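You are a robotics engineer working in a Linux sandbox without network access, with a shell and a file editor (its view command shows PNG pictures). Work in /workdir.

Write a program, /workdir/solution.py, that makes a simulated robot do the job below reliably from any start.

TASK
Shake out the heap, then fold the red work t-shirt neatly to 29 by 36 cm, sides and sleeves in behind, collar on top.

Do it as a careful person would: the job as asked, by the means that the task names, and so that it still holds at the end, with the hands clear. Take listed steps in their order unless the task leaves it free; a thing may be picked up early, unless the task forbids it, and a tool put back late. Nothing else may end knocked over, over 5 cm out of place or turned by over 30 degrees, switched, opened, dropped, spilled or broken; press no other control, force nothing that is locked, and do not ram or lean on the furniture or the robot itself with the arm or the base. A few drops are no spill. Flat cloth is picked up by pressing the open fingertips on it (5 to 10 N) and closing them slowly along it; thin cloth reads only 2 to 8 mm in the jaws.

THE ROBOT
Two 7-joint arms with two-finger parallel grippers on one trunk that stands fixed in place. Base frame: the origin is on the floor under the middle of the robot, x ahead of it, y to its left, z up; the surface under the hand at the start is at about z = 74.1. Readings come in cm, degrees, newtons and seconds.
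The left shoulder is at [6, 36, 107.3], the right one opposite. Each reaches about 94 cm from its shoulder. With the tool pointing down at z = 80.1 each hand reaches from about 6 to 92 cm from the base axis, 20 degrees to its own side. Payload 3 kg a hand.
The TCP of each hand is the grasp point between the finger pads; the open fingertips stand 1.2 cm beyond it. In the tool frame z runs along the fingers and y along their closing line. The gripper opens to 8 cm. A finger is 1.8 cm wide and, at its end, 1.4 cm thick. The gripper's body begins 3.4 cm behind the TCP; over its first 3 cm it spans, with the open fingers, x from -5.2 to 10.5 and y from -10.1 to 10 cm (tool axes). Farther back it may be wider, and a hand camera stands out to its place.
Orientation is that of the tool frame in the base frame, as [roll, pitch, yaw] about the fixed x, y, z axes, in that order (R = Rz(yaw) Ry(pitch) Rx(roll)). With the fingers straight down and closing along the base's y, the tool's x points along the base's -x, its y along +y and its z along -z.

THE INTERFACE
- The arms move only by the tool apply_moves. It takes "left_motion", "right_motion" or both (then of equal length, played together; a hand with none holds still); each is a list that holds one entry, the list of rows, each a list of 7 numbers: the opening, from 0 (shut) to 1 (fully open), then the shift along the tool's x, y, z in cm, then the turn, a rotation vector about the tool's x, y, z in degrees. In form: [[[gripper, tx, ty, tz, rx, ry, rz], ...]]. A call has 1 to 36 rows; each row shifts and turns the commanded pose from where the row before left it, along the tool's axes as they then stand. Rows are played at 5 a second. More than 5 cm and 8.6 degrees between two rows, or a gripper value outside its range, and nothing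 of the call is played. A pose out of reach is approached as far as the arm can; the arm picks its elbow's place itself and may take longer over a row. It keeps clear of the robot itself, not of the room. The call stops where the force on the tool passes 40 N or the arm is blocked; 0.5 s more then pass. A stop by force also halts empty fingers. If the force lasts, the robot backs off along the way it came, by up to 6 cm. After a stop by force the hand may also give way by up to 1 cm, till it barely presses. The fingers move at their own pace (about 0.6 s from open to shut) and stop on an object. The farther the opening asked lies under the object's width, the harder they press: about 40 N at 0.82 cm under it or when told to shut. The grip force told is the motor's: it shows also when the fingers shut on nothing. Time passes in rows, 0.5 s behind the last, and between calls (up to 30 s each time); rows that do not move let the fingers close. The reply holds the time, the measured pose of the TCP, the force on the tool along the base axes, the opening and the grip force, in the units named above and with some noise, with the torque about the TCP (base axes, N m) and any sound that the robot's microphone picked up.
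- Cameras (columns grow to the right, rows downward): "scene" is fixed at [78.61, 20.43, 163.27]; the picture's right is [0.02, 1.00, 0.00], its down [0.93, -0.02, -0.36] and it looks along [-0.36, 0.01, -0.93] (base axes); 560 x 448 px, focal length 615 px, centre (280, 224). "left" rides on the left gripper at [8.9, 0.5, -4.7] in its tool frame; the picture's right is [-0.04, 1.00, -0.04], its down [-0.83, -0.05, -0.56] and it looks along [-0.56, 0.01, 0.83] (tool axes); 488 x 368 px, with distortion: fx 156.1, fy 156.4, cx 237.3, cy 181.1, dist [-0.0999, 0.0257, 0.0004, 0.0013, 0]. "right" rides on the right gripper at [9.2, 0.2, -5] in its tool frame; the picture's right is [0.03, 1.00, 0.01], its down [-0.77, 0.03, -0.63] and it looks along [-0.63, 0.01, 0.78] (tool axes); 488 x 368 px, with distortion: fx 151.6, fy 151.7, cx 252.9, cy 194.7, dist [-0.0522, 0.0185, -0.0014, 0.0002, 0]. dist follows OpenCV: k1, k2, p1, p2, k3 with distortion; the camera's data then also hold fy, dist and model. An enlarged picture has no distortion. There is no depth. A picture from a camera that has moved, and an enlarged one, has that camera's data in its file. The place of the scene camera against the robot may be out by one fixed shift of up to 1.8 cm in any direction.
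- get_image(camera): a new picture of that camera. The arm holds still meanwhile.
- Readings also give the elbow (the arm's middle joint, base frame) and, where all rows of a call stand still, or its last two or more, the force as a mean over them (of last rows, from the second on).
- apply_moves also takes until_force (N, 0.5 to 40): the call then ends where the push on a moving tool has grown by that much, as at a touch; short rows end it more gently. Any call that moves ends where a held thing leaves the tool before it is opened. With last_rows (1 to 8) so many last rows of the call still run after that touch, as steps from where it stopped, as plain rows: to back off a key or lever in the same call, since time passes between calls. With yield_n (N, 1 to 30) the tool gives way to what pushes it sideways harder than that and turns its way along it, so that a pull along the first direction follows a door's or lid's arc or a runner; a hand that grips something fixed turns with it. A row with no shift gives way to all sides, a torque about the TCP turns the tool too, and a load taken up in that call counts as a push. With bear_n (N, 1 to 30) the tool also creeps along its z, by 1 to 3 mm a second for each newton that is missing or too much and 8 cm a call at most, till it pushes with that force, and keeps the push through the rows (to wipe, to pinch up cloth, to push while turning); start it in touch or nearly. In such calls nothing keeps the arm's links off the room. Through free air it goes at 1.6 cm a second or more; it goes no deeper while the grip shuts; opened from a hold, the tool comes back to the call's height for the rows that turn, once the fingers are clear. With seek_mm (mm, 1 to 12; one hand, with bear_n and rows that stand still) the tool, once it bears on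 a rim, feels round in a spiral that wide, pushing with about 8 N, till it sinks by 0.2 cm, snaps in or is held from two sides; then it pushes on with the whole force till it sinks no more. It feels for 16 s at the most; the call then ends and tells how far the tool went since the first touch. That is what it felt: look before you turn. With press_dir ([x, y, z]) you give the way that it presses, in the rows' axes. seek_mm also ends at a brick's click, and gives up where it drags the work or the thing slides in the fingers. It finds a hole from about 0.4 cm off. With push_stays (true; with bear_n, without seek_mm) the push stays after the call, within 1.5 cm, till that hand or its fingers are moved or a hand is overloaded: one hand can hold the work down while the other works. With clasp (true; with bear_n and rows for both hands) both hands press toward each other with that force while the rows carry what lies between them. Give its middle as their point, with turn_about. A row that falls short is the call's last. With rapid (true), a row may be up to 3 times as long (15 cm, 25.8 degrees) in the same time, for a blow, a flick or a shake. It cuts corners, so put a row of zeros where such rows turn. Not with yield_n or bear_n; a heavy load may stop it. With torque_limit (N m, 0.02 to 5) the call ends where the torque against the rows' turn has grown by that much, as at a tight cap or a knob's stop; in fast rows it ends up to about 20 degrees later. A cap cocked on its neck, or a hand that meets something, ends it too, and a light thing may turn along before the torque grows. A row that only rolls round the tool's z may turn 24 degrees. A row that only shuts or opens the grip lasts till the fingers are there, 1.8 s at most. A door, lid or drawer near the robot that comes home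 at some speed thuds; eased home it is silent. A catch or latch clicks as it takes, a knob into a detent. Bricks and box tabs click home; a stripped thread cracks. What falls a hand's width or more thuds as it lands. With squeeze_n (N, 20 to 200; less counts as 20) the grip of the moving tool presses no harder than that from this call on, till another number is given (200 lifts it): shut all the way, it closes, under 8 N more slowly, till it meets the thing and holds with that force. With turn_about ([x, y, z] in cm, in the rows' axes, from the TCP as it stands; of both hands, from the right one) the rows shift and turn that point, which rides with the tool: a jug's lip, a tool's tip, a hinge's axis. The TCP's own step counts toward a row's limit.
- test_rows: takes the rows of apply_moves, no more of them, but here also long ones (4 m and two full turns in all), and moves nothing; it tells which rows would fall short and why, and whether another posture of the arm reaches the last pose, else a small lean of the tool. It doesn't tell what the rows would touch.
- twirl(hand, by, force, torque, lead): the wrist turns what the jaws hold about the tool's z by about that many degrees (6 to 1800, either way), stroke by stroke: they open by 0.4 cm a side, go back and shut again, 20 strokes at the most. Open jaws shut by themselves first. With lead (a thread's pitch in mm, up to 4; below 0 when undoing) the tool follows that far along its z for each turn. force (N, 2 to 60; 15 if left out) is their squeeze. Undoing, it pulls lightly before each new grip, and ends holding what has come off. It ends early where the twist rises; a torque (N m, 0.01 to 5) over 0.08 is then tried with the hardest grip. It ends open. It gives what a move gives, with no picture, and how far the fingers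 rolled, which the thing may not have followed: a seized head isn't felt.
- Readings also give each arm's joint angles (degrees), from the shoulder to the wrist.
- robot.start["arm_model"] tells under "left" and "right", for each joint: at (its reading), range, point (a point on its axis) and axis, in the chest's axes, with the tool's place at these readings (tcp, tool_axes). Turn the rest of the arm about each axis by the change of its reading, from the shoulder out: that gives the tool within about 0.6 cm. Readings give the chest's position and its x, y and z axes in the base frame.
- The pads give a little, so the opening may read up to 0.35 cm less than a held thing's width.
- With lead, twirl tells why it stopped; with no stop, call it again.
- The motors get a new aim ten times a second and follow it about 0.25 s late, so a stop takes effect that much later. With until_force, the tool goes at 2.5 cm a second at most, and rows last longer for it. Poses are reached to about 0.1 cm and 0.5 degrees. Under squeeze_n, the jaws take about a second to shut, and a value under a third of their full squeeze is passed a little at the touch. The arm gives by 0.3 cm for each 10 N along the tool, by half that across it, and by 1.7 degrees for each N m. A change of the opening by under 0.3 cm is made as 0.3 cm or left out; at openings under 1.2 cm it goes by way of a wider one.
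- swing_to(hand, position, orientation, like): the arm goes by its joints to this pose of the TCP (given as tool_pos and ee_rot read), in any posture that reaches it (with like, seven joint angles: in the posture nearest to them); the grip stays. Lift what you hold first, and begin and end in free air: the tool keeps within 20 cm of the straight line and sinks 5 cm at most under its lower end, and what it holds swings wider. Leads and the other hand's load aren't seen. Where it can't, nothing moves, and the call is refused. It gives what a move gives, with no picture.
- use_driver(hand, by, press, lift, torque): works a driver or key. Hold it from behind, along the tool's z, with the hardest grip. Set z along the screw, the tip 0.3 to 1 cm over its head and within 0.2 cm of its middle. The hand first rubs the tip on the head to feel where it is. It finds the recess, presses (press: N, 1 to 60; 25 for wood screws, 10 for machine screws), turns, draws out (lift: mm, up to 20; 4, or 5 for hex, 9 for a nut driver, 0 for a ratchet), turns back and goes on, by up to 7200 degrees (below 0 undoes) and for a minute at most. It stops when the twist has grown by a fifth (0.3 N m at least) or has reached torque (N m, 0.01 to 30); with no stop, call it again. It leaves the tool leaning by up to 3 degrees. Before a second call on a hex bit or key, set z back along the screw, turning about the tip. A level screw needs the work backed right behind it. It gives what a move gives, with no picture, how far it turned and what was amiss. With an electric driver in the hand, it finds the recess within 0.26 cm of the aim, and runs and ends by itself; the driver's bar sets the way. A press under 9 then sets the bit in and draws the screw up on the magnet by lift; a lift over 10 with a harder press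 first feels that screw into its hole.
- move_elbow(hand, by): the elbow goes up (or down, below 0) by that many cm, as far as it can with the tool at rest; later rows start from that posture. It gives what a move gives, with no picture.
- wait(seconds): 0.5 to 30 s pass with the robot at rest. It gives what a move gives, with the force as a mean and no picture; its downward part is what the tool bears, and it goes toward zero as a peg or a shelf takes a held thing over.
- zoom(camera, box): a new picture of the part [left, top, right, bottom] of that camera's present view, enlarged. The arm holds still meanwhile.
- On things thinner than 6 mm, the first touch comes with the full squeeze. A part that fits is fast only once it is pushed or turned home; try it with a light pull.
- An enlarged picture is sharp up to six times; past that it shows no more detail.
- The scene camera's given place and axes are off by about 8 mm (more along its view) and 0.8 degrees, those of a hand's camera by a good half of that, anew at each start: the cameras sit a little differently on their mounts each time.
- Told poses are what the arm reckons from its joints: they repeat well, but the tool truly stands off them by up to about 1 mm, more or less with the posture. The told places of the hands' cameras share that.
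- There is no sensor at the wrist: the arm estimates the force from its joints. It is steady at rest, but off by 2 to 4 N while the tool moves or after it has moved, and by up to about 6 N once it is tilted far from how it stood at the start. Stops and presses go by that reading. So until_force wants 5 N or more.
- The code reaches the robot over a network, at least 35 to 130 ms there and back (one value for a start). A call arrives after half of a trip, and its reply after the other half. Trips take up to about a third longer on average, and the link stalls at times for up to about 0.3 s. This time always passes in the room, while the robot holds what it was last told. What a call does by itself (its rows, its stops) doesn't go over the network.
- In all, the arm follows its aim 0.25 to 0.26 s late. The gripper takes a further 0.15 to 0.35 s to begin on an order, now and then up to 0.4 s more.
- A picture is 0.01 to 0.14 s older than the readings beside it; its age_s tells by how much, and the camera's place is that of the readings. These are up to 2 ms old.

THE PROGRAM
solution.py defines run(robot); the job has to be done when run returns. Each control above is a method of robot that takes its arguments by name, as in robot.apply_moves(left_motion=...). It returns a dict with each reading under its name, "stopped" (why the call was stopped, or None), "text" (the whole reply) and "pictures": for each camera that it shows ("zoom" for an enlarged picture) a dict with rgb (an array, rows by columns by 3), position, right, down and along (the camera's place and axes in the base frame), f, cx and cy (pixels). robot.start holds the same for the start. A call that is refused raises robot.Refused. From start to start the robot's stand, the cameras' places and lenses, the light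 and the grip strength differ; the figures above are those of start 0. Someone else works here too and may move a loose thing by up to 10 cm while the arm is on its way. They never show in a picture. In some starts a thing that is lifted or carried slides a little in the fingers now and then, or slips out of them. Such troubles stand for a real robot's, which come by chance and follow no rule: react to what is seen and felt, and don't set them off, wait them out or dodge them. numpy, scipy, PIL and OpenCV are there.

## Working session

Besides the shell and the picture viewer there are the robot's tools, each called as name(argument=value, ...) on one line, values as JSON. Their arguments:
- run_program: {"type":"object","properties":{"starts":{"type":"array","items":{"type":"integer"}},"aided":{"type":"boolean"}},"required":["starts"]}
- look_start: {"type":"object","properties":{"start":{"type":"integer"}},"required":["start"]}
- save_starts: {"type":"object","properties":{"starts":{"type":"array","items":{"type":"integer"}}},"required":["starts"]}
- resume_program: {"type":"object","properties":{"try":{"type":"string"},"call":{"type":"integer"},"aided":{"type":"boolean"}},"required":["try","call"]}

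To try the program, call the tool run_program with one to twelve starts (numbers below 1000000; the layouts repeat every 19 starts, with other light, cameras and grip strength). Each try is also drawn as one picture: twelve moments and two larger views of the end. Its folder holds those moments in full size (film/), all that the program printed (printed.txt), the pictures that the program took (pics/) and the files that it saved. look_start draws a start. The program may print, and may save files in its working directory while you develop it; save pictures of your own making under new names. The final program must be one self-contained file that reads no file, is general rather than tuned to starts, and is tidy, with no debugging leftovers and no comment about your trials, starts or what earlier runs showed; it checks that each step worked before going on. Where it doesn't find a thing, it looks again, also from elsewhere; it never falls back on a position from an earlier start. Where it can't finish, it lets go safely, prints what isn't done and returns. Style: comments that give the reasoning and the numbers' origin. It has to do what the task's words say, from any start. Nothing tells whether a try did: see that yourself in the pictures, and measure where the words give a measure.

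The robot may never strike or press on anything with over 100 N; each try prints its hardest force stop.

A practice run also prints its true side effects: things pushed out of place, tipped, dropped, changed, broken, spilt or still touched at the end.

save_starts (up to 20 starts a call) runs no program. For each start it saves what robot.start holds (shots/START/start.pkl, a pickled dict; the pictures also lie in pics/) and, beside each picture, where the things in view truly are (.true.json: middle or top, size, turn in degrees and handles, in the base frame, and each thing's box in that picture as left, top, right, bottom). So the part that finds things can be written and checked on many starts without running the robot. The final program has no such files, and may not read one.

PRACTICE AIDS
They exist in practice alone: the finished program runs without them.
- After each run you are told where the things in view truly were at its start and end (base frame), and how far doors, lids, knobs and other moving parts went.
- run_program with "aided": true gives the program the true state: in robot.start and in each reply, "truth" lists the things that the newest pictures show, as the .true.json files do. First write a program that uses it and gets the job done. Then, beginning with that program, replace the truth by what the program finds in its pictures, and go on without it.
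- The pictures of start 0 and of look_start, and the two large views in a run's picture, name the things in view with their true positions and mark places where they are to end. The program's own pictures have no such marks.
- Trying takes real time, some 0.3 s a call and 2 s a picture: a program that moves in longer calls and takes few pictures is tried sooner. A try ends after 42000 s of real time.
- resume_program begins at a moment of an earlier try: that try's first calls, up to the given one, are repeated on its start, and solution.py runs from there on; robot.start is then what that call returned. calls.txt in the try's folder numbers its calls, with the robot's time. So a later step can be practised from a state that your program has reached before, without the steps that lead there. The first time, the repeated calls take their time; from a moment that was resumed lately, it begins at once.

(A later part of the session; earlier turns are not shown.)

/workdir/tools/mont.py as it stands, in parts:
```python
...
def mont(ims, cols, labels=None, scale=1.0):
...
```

View /workdir/view/o.png

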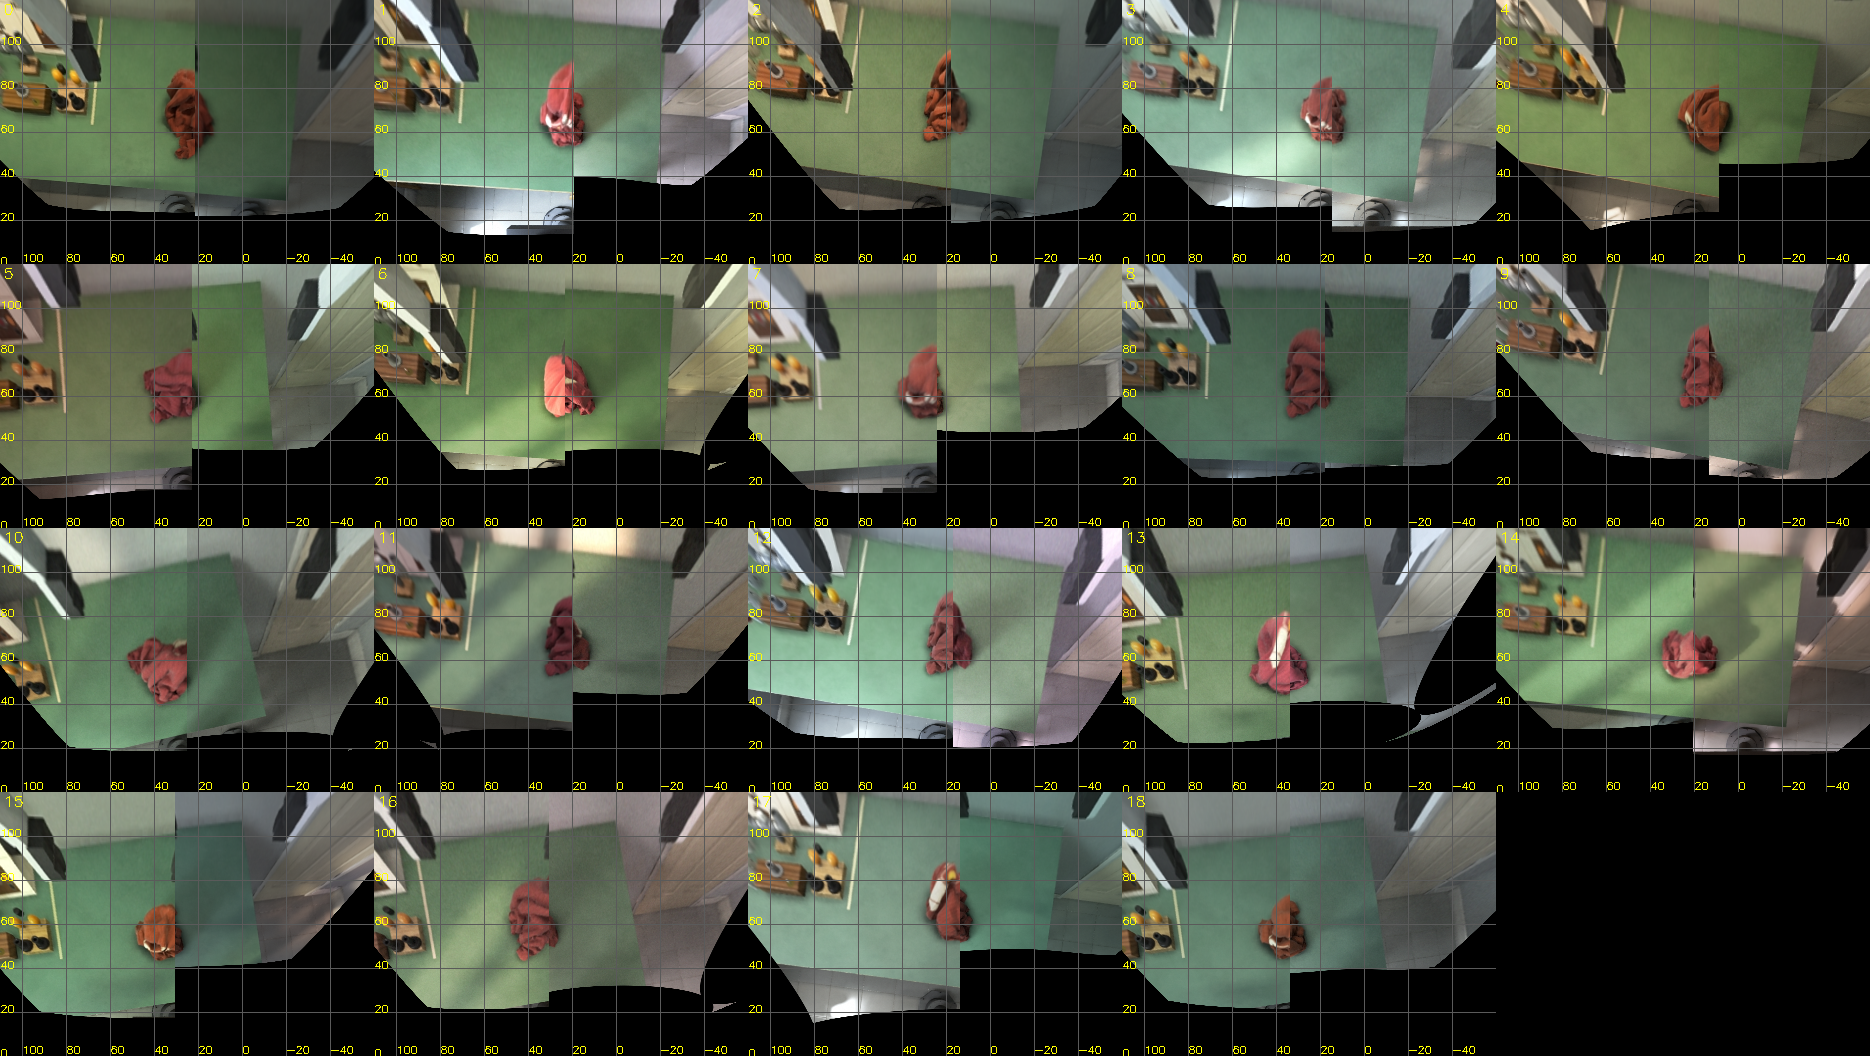

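```bash
cd /workdir && which gcc g++ cc clang rustc go tcc as ld; pip list 2>/dev/null | head -50; df -h . | tail -1; lscpu | egrep "Model name|Flags" | cut -c1-1500
mkdir -p exp && cat > exp/base.py <<'E'
import time, pickle
import numpy as np, cv2
from scipy.spatial.transform import Rotation as Rot, Slerp

HANDS = ("left", "right")
DOWN = np.diag([-1.0, 1.0, -1.0])

def rz(a): return Rot.from_euler("z", a, degrees=True).as_matrix()
def ry(a): return Rot.from_euler("y", a, degrees=True).as_matrix()
def rx(a): return Rot.from_euler("x", a, degrees=True).as_matrix()
def tool(yaw=0.0, lean=0.0, toward=None):
    toward = yaw if toward is None else toward
    return rz(toward) @ ry(-lean) @ rz(yaw - toward) @ DOWN

class Bot:
    def __init__(s, robot):
        s.r = robot; s.last = robot.start; s.n = 0; s.t0 = time.time()
        s.grip = {h: (1.0 if robot.start[h + "_finger_gap"] > 7.5 else 0.0 if robot.start[h + "_finger_force"] > 5 else robot.start[h + "_finger_gap"] / 8) for h in HANDS}
        s.truth = None; s.note(robot.start, "start")
    def pos(s, h): return np.array(s.last[h + "_tool_pos"], float)
    def rot(s, h): return Rot.from_euler("xyz", s.last[h + "_ee_rot"], degrees=True).as_matrix()
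    def note(s, rep, tag):
        if "left_tool_pos" in rep: s.last = rep
        for t in rep.get("truth", []) or []:
            if "shirt" in t["name"]: s.truth = t
        L = s.last
        print(f"[{s.n}] {tag} t={L['t']:.1f} real={time.time()-s.t0:.0f} stop={rep.get('stopped')} pics={list(rep.get('pictures', {}))}")
        for h in HANDS:
            print("     ", h[0], L[h + "_tool_pos"], L[h + "_ee_rot"], "F", L[h + "_ft_force"], "gap", L[h + "_finger_gap"], "q", L[h + "_joint angles"])
        if s.truth: print("      T", {k: v for k, v in s.truth.items() if k not in ("name", "box")})
        s.n += 1
    def rows(s, h, poses):
        p, R = s.pos(h), s.rot(h); out = []
        for (q, Q, g) in poses:
            out.append([float(g), *map(float, R.T @ (q - p)), *map(float, Rot.from_matrix(R.T @ Q).as_rotvec(degrees=True))])
            p, R = q, Q
        return out
    def play(s, tracks, tag="", **kw):
        n = len(next(iter(tracks.values())))
        for a in range(0, n, 36):
            args = {h + "_motion": [s.rows(h, t[a:a + 36])] for h, t in tracks.items()}
            rep = s.r.apply_moves(**args, **kw)
            for h, t in tracks.items(): s.grip[h] = t[a:a + 36][-1][2]
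            s.note(rep, tag)
            if rep["stopped"]: break
        return rep
    def path(s, ways, step=4.8, turn=8.3):
        """ways: list of {hand: (pos, rot, grip)} (None keeps), optional 'n' rows / 'step'."""
        hands = [h for h in HANDS if any(h in w for w in ways)]
        cur = {h: (s.pos(h), s.rot(h), s.grip[h]) for h in hands}
        tr = {h: [] for h in hands}
        for w in ways:
            goal = {}; n = w.get("n", 1)
            for h in hands:
                g = tuple(w.get(h, ())) + (None,) * 3
                goal[h] = tuple(cur[h][i] if g[i] is None else (np.array(g[i], float) if i < 2 else g[i]) for i in range(3))
                ang = np.degrees(Rot.from_matrix(cur[h][1].T @ goal[h][1]).magnitude())
                n = max(n, int(np.ceil(np.linalg.norm(goal[h][0] - cur[h][0]) / w.get("step", step))), int(np.ceil(ang / w.get("turn", turn))))
            for h in hands:
                rv = Rot.from_matrix(cur[h][1].T @ goal[h][1]).as_rotvec()
                for k in range(1, n + 1):
                    f = k / n
                    tr[h].append((cur[h][0] * (1 - f) + goal[h][0] * f, cur[h][1] @ Rot.from_rotvec(rv * f).as_matrix(), goal[h][2]))
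            cur = goal
        return tr
    def go(s, *ways, tag="go", step=4.8, turn=8.3, **kw):
        return s.play(s.path(list(ways), step, turn), tag, **kw)
    def pic(s, cam):
        rep = s.r.get_image(camera=cam); s.note(rep, "pic " + cam)
        return rep["pictures"][cam]
E
cat > exp/e1.py <<'E'
def run(robot):
    b = Bot(robot)
    c = np.array(b.truth["centre"])
    rep = b.go({"left": ([c[0], c[1], 95], tool(0), 1), "right": ([30, -35, 115], tool(55, 40))})
    print(rep["text"]); print(rep.keys())
    rep = b.go({"left": ([c[0], c[1], 79], None, 1)})
    b.go({"left": (None, None, 0), "n": 1})
    b.go({"left": ([c[0], c[1], 110], tool(0, 0))}, {"left": ([52, 22, 160], tool(-15, 85))})
    b.pic("scene"); b.pic("right"); b.pic("left")
    p = b.pos("left")
    b.go(*[{"left": (p + [0, 0, dz],)} for dz in (-12, 0, -12, 0, -12, 0, 0, 0)], step=14, rapid=True)
    b.pic("scene"); b.pic("right")
E
cat exp/base.py exp/e1.py > solution.py
```

```text
/dev/vda        252G  1.4G   80G   2% /
which: no gcc in (/usr/local/sbin:/usr/local/bin:/usr/sbin:/usr/bin:/sbin:/bin)
which: no g++ in (/usr/local/sbin:/usr/local/bin:/usr/sbin:/usr/bin:/sbin:/bin)
which: no cc in (/usr/local/sbin:/usr/local/bin:/usr/sbin:/usr/bin:/sbin:/bin)
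which: no clang in (/usr/local/sbin:/usr/local/bin:/usr/sbin:/usr/bin:/sbin:/bin)
which: no rustc in (/usr/local/sbin:/usr/local/bin:/usr/sbin:/usr/bin:/sbin:/bin)
which: no go in (/usr/local/sbin:/usr/local/bin:/usr/sbin:/usr/bin:/sbin:/bin)
which: no tcc in (/usr/local/sbin:/usr/local/bin:/usr/sbin:/usr/bin:/sbin:/bin)
which: no as in (/usr/local/sbin:/usr/local/bin:/usr/sbin:/usr/bin:/sbin:/bin)
which: no ld in (/usr/local/sbin:/usr/local/bin:/usr/sbin:/usr/bin:/sbin:/bin)
bash: lscpu: command not found
```

run_program(starts=[0], aided=true)

```text
start 0: the program ran to its end; ended at 13 s after 10 calls; force stops 0; side effects: work tee is still touched; picture: runs/002_start0/film.png
truly, at the start (base frame, cm): red work t-shirt middle [66.4, 26.1, 77.9], its own corners (two of the hem, then the upper outer ends) [[67.4, 33.2, 74.3], [67.1, 23.2, 74.3], [48.3, 28.9, 74.2], [73.8, 30.1, 74.2]], the middle of its top edge [60.5, 19.2, 74.3], 14% lying open
truly, at the end (base frame, cm): red work t-shirt middle [55.3, 22.2, 145.1], its own corners (two of the hem, then the upper outer ends) [[50.1, 27.0, 122.1], [59.6, 20.8, 137.0], [49.6, 17.7, 131.4], [60.4, 16.0, 126.3]], the middle of its top edge [55.7, 19.7, 139.1], 8% lying open
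]], 'lies_open': 0.09, 'neck': [56.1, 18.0, 139.7]}
[7] pic left t=10.6 real=102 stop=None pics=['left']
      l [52.38, 22.37, 160.05] [-173.9, 85.0, 171.6] F [-0.6, -4.2, -0.9] gap 1.1 q [3.4, -32.1, 9.6, 111.7, 12.9, 15.1, -7.1]
      r [29.94, -35.03, 115.01] [-179.8, 39.9, -125.2] F [0.1, -0.6, 0.4] gap 8.0 q [23.8, -93.4, -35.5, 169.7, -12.1, 69.8, -39.0]
      T {'centre': [56.7, 22.0, 146.0], 'corners': [[46.8, 21.1, 143.0], [58.9, 9.1, 135.2], [68.6, 23.1, 142.2], [54.8, 30.0, 134.2]], 'top_z': 164.3, 'own_corners': [[57.5, 28.2, 124.6], [60.6, 17.9, 139.1], [50.2, 19.0, 131.6], [62.5, 15.4, 128.6]], 'lies_open': 0.08, 'neck': [56.1, 18.1, 139.7]}
[8] go t=13.1 real=132 stop=None pics=[]
      l [52.36, 22.32, 160.01] [-173.7, 85.1, 171.5] F [-1.9, -3.6, -0.5] gap 1.1 q [4.3, -32.1, 9.1, 111.8, 12.7, 15.0, -7.2]
      r [29.93, -35.03, 115.01] [-179.8, 39.9, -125.2] F [0.5, -1.6, 0.9] gap 8.0 q [23.8, -93.4, -35.5, 169.6, -12.1, 69.8, -39.0]
      T {'centre': [55.4, 22.3, 145.1], 'corners': [[46.5, 17.5, 133.9], [58.6, 10.3, 132.6], [65.9, 25.7, 139.9], [52.1, 30.0, 126.7]], 'top_z': 164.1, 'own_corners': [[50.2, 26.8, 122.1], [60.2, 21.0, 137.0], [49.3, 18.0, 131.4], [60.8, 16.4, 126.3]], 'lies_open': 0.09, 'neck': [55.8, 19.7, 139.1]}
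[9] pic scene t=13.1 real=133 stop=None pics=['scene']
      l [52.36, 22.32, 160.01] [-173.7, 85.1, 171.5] F [-1.9, -3.6, -0.5] gap 1.1 q [4.3, -32.1, 9.1, 111.8, 12.7, 15.0, -7.2]
      r [29.93, -35.03, 115.01] [-179.8, 39.9, -125.2] F [0.5, -1.6, 0.9] gap 8.0 q [23.8, -93.4, -35.5, 169.6, -12.1, 69.8, -39.0]
      T {'centre': [55.4, 22.2, 145.1], 'corners': [[46.6, 17.2, 133.9], [58.5, 10.3, 132.6], [65.8, 25.4, 139.8], [52.0, 30.1, 126.7]], 'top_z': 164.1, 'own_corners': [[50.0, 27.0, 122.1], [60.0, 21.0, 137.0], [49.4, 17.9, 131.4], [60.7, 16.4, 126.3]], 'lies_open': 0.09, 'neck': [55.8, 19.7, 139.1]}
[10] pic right t=13.1 real=135 stop=None pics=['right']
      l [52.36, 22.32, 160.01] [-173.7, 85.1, 171.5] F [-1.9, -3.6, -0.5] gap 1.1 q [4.3, -32.1, 9.1, 111.8, 12.7, 15.0, -7.2]
      r [29.93, -35.03, 115.01] [-179.8, 39.9, -125.2] F [0.5, -1.6, 0.9] gap 8.0 q [23.8, -93.4, -35.5, 169.6, -12.1, 69.8, -39.0]
      T {'centre': [55.4, 22.2, 145.1], 'corners': [[46.7, 17.1, 133.9], [58.1, 10.2, 132.6], [65.1, 26.1, 139.1], [51.9, 30.2, 126.7]], 'top_z': 164.1, 'own_corners': [[50.0, 27.0, 122.1], [59.7, 20.9, 137.0], [49.6, 17.7, 131.4], [60.5, 16.1, 126.3]], 'lies_open': 0.08, 'neck': [55.7, 19.7, 139.1]}
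```

View /workdir/runs/002_start0/film.png

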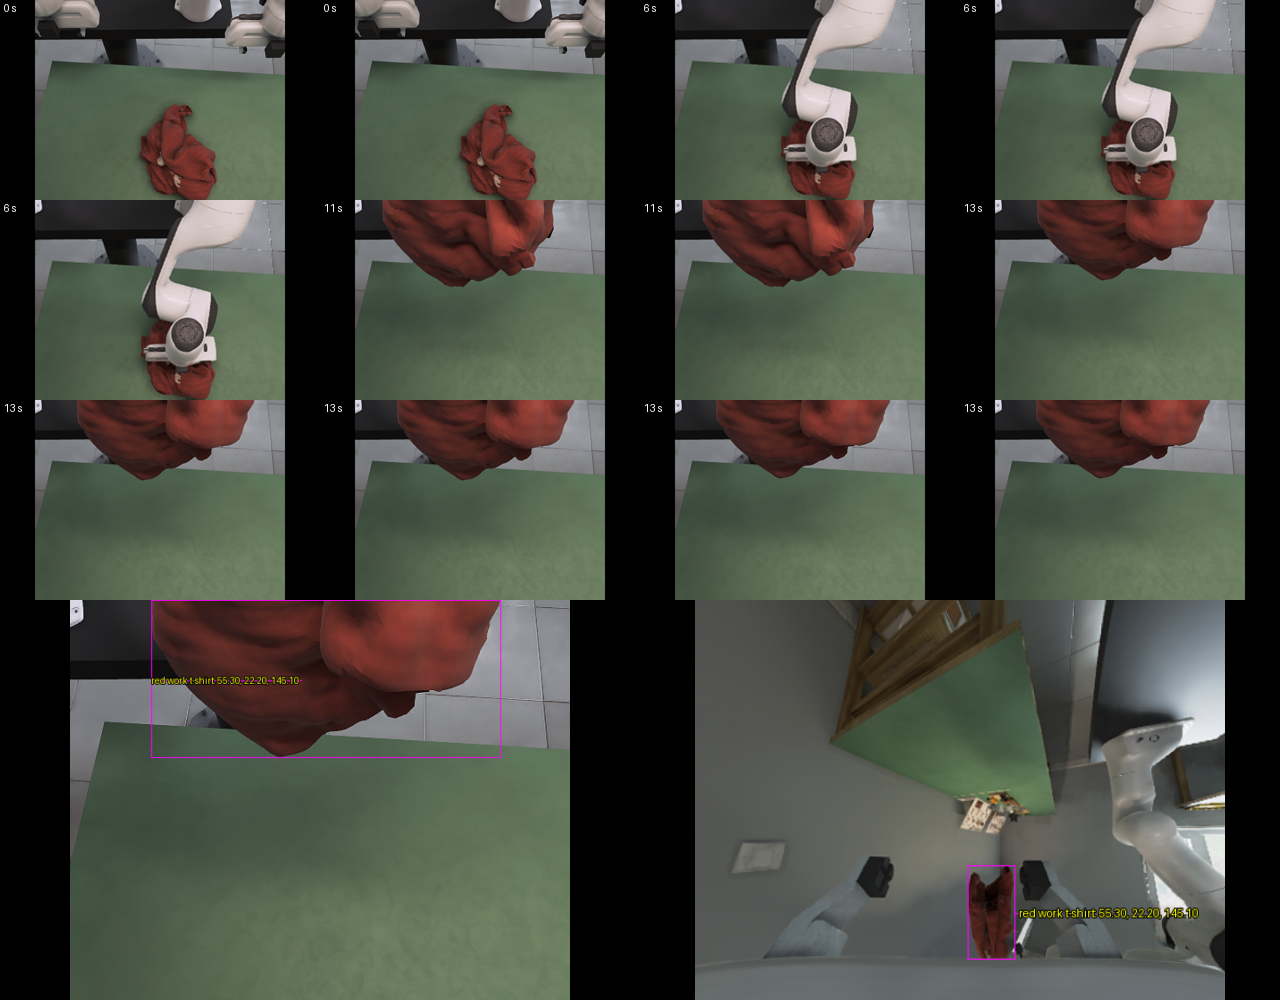

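View /workdir/view/a.png

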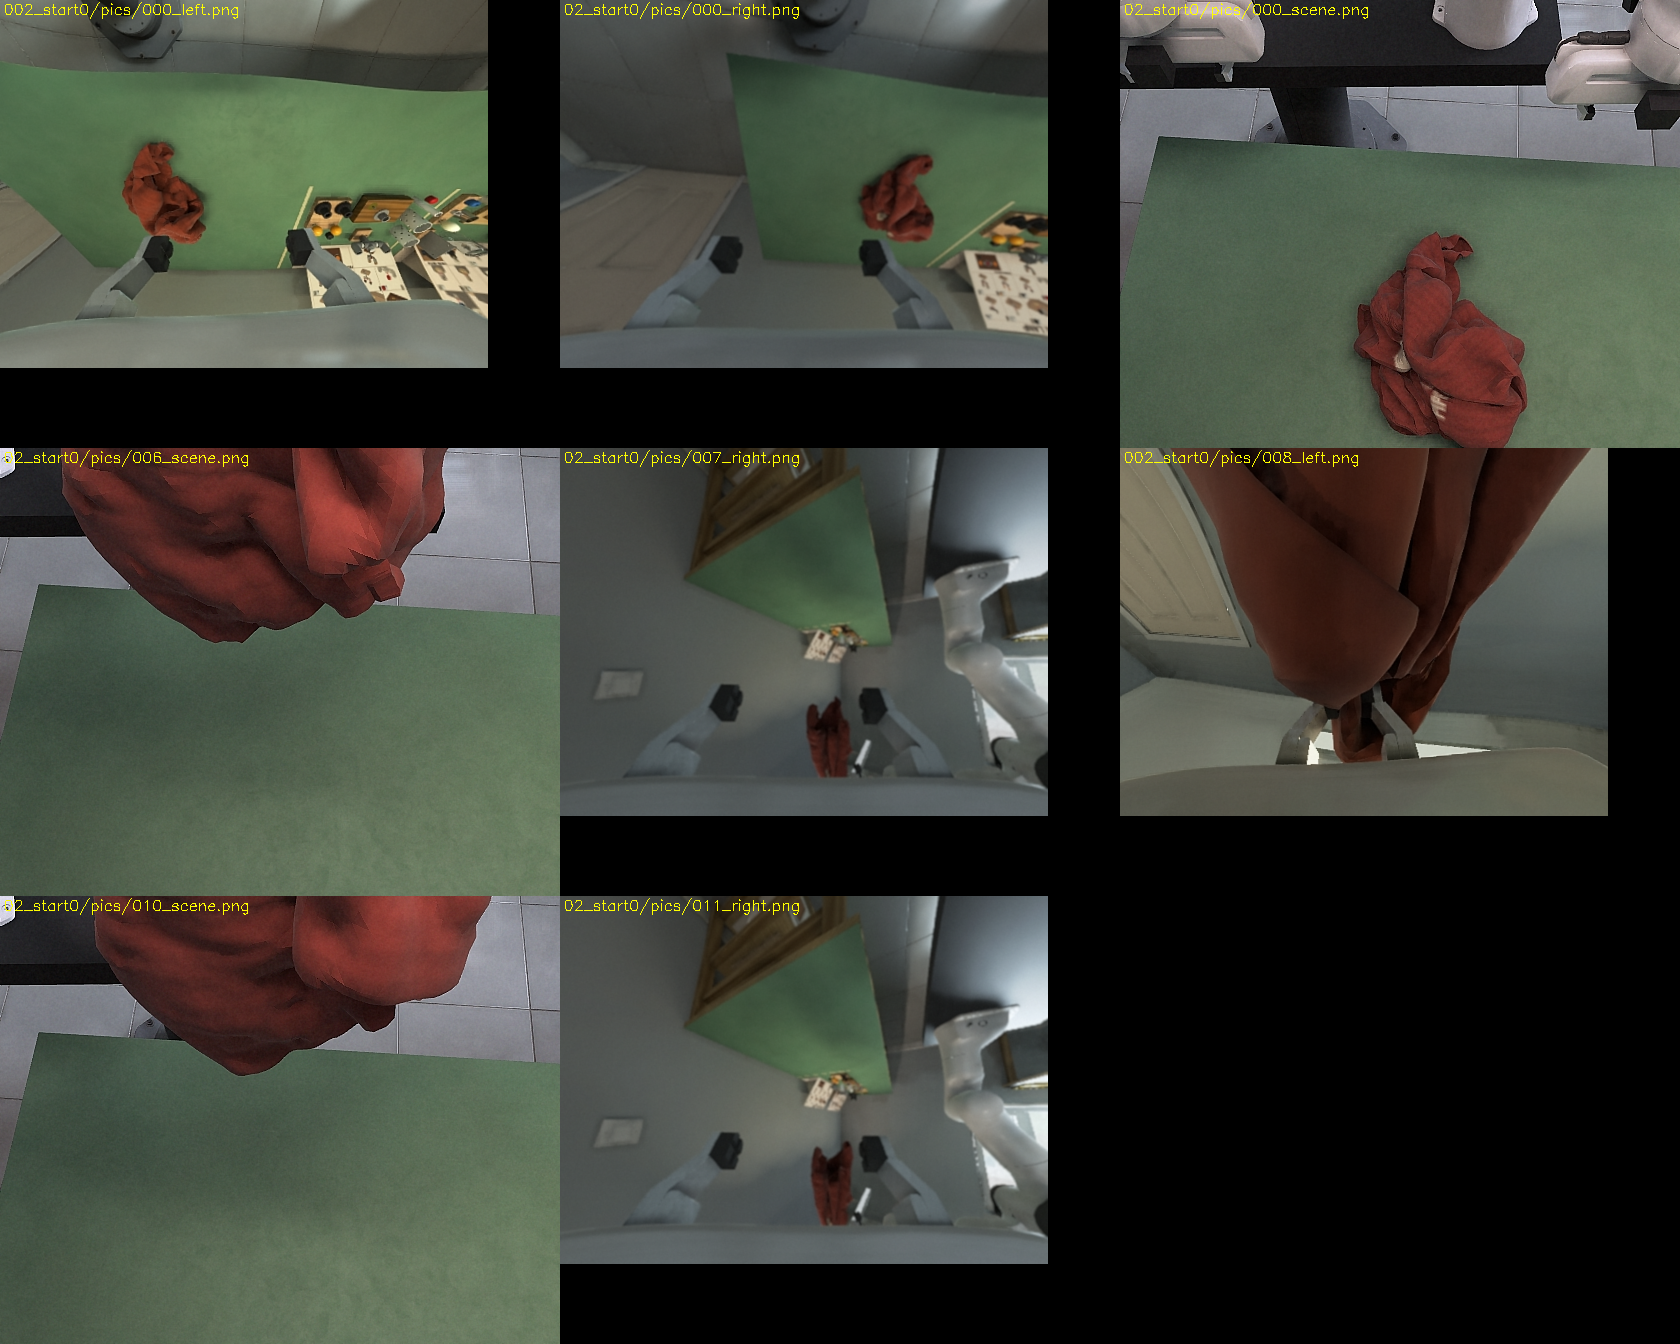

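```bash
cd /workdir && python3 - <<'E'
import sys; sys.path.insert(0,'tools')
from geo import *; from mont import mont
ims=[];ims2=[]
for i in range(19):
    s=pickle.load(open(f'shots/{i}/start.pkl','rb'))
    for c in ('left','right'):
        im=cv2.GaussianBlur(s['pictures'][c]['rgb'].astype('f4'),(0,0),1)+4
        L=np.log(im)
        red=L[...,0]-L[...,1]; gr=L[...,1]-(L[...,0]+L[...,2])/2
        body=np.median(gr[350:,100:400]); bodyr=np.median(red[350:,100:400])
        v=np.zeros(im.shape,np.uint8)
        v[...,2]=np.clip((red-bodyr)*300,0,255); v[...,1]=np.clip((gr-body)*800,0,255)
        ims.append(v)
        print(i,c,'body %.2f %.2f'%(bodyr,body),'red99.5 %.2f'%np.percentile(red,99),'green80 %.2f'%np.percentile(gr,85), end=' | ')
    print()
cv2.imwrite('view/o.png',mont(ims,7,[k//2 for k in range(38)],0.5))
E
```

```text
0 left body -0.03 0.06 red99.5 0.76 green80 0.33 | 0 right body -0.06 0.02 red99.5 0.74 green80 0.28 | 
1 left body -0.05 0.01 red99.5 0.67 green80 0.26 | 1 right body 0.00 0.00 red99.5 0.89 green80 0.20 | 
2 left body 0.02 0.05 red99.5 0.69 green80 0.25 | 2 right body -0.11 0.09 red99.5 0.44 green80 0.23 | 
3 left body -0.07 0.03 red99.5 0.55 green80 0.19 | 3 right body -0.06 0.04 red99.5 0.50 green80 0.18 | 
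4 left body 0.07 0.06 red99.5 0.69 green80 0.32 | 4 right body -0.01 0.11 red99.5 0.62 green80 0.37 | 
5 left body 0.07 -0.03 red99.5 0.72 green80 0.22 | 5 right body -0.07 0.05 red99.5 0.70 green80 0.35 | 
6 left body -0.02 0.10 red99.5 0.79 green80 0.35 | 6 right body -0.04 0.11 red99.5 0.83 green80 0.35 | 
7 left body -0.02 -0.02 red99.5 0.57 green80 0.17 | 7 right body -0.01 0.01 red99.5 0.68 green80 0.20 | 
8 left body -0.12 0.01 red99.5 0.60 green80 0.25 | 8 right body -0.08 0.01 red99.5 0.69 green80 0.25 | 
9 left body -0.00 -0.01 red99.5 0.70 green80 0.19 | 9 right body 0.02 -0.01 red99.5 0.65 green80 0.16 | 
10 left body -0.05 0.05 red99.5 0.68 green80 0.29 | 10 right body -0.05 0.05 red99.5 0.63 green80 0.24 | 
11 left body 0.02 -0.01 red99.5 0.72 green80 0.16 | 11 right body 0.02 0.04 red99.5 0.68 green80 0.15 | 
12 left body -0.07 0.01 red99.5 0.53 green80 0.24 | 12 right body 0.06 -0.09 red99.5 0.70 green80 0.14 | 
13 left body -0.05 0.06 red99.5 0.72 green80 0.27 | 13 right body -0.05 0.01 red99.5 0.75 green80 0.20 | 
14 left body -0.06 0.08 red99.5 0.62 green80 0.30 | 14 right body 0.08 -0.03 red99.5 0.83 green80 0.18 | 
15 left body -0.03 0.05 red99.5 0.63 green80 0.30 | 15 right body -0.02 -0.03 red99.5 0.71 green80 0.20 | 
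16 left body 0.00 0.02 red99.5 0.63 green80 0.22 | 16 right body 0.07 -0.03 red99.5 0.67 green80 0.16 | 
17 left body -0.03 0.02 red99.5 0.65 green80 0.16 | 17 right body -0.19 0.12 red99.5 0.62 green80 0.27 | 
18 left body -0.05 0.03 red99.5 0.55 green80 0.21 | 18 right body -0.06 0.02 red99.5 0.58 green80 0.18 | 
```

View /workdir/view/o.png

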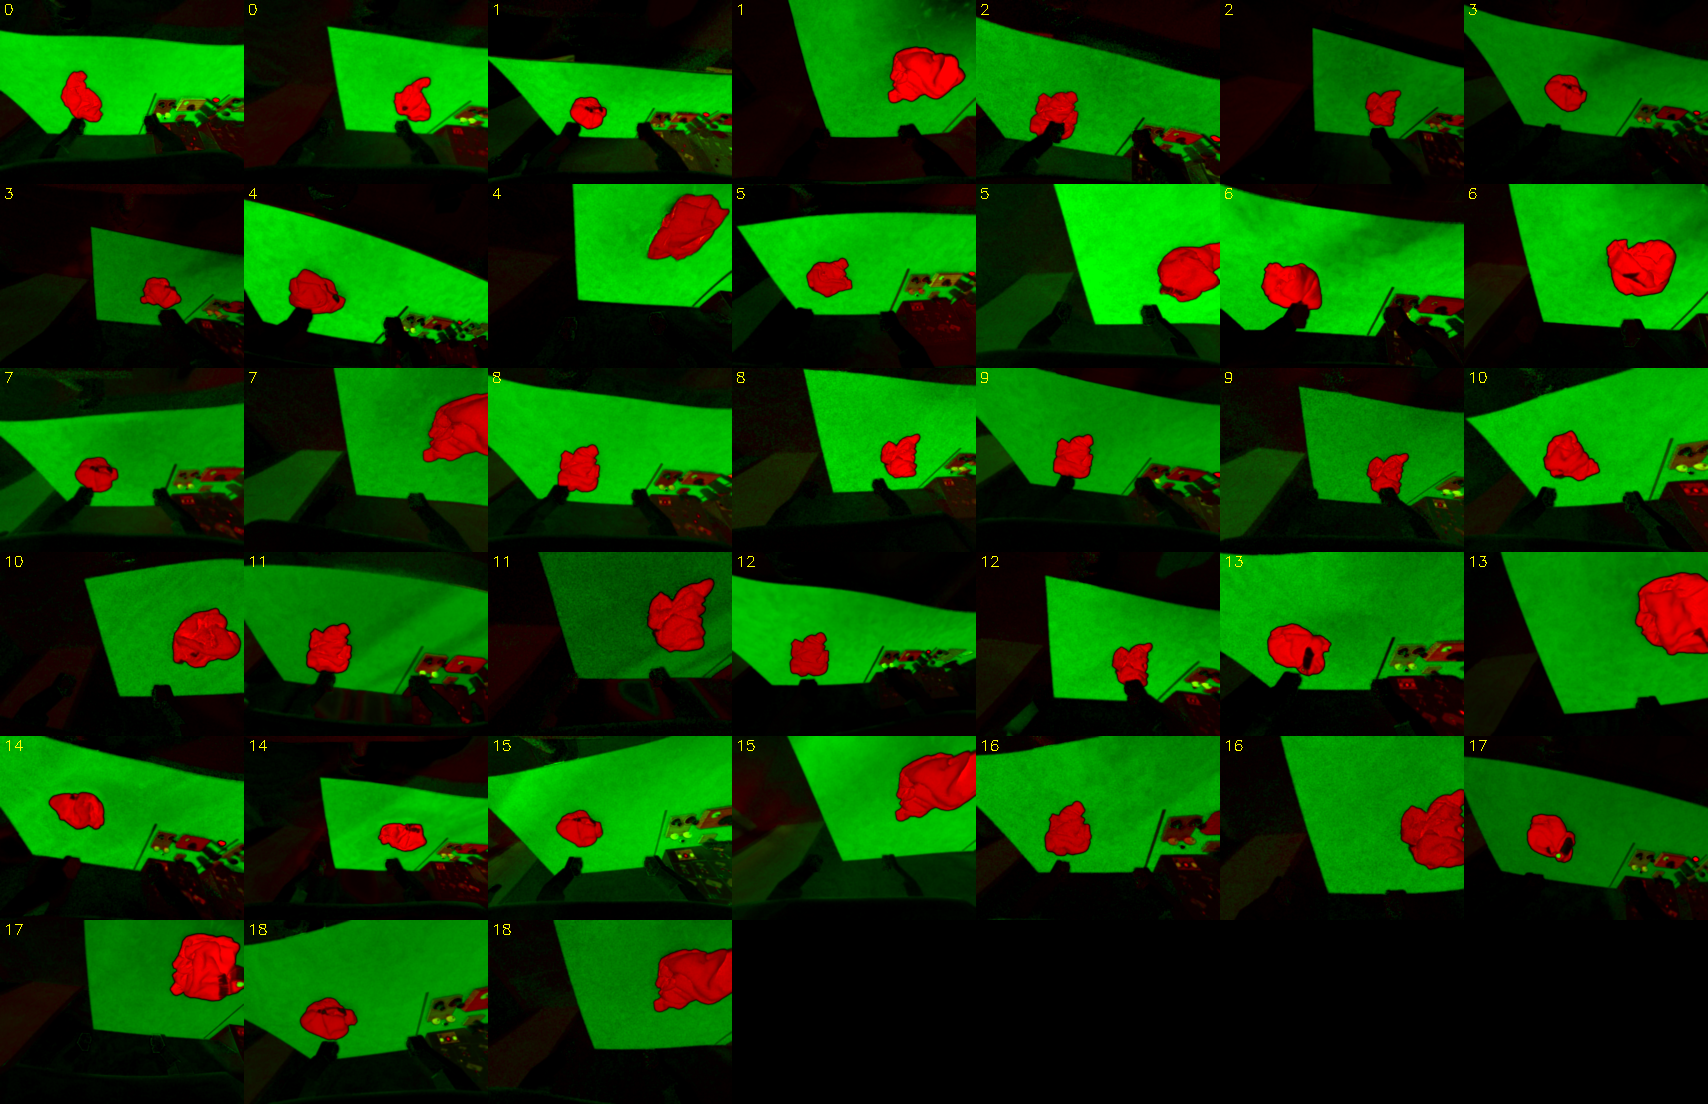

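```bash
cd /workdir && cat > exp/e2.py <<'E'
def run(robot):
    b = Bot(robot)
    print("WALL", time.time())
    b.go({"left": ([54, 25, 138], tool(0, -3), 1), "right": ([38, -35, 110], tool(0))})
    b.pic("left"); b.pic("scene")
    rep = robot.zoom(camera="left", box=[100, 20, 400, 245]); b.note(rep, "zoom")
    print({k: (v.shape if k == "rgb" else v) for k, v in rep["pictures"]["zoom"].items()})
    rep = robot.zoom(camera="left", box=[160, 60, 320, 220]); b.note(rep, "zoom")
    print({k: (v.shape if k == "rgb" else v) for k, v in rep["pictures"]["zoom"].items()})
    tr = b.path([{"left": ([52, 10, 170], tool(-30, 80))}, {"left": ([52, 0, 185], tool(-30, 110))}], step=15, turn=30)
    rep = robot.test_rows(left_motion=[b.rows("left", tr["left"])]); print({k: v for k, v in rep.items() if k != "pictures"})
    b.go({"left": ([48, 62, 100], tool(0), 1)}, {"left": ([48, 62, 78], tool(0), 1)})
    rep = b.go({"left": ([48, 62, 72], tool(0), 1)}, step=0.3, until_force=6)
    print(rep["text"])
    rep = b.go({"left": (None, None, 1), "n": 5}, bear_n=7)
    print(rep["text"])
    b.go({"left": ([48, 62, 100], tool(0), 1)})
    rep = robot.swing_to(hand="left", position=[54, 25, 138], orientation=[180, 0, 180], like=[0, 0, 0, 90, 0, 60, 0]); b.note(rep, "swing")
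    print("WALL", time.time())
E
cat exp/base.py exp/e2.py > solution.py
```

```text
(no output)
```

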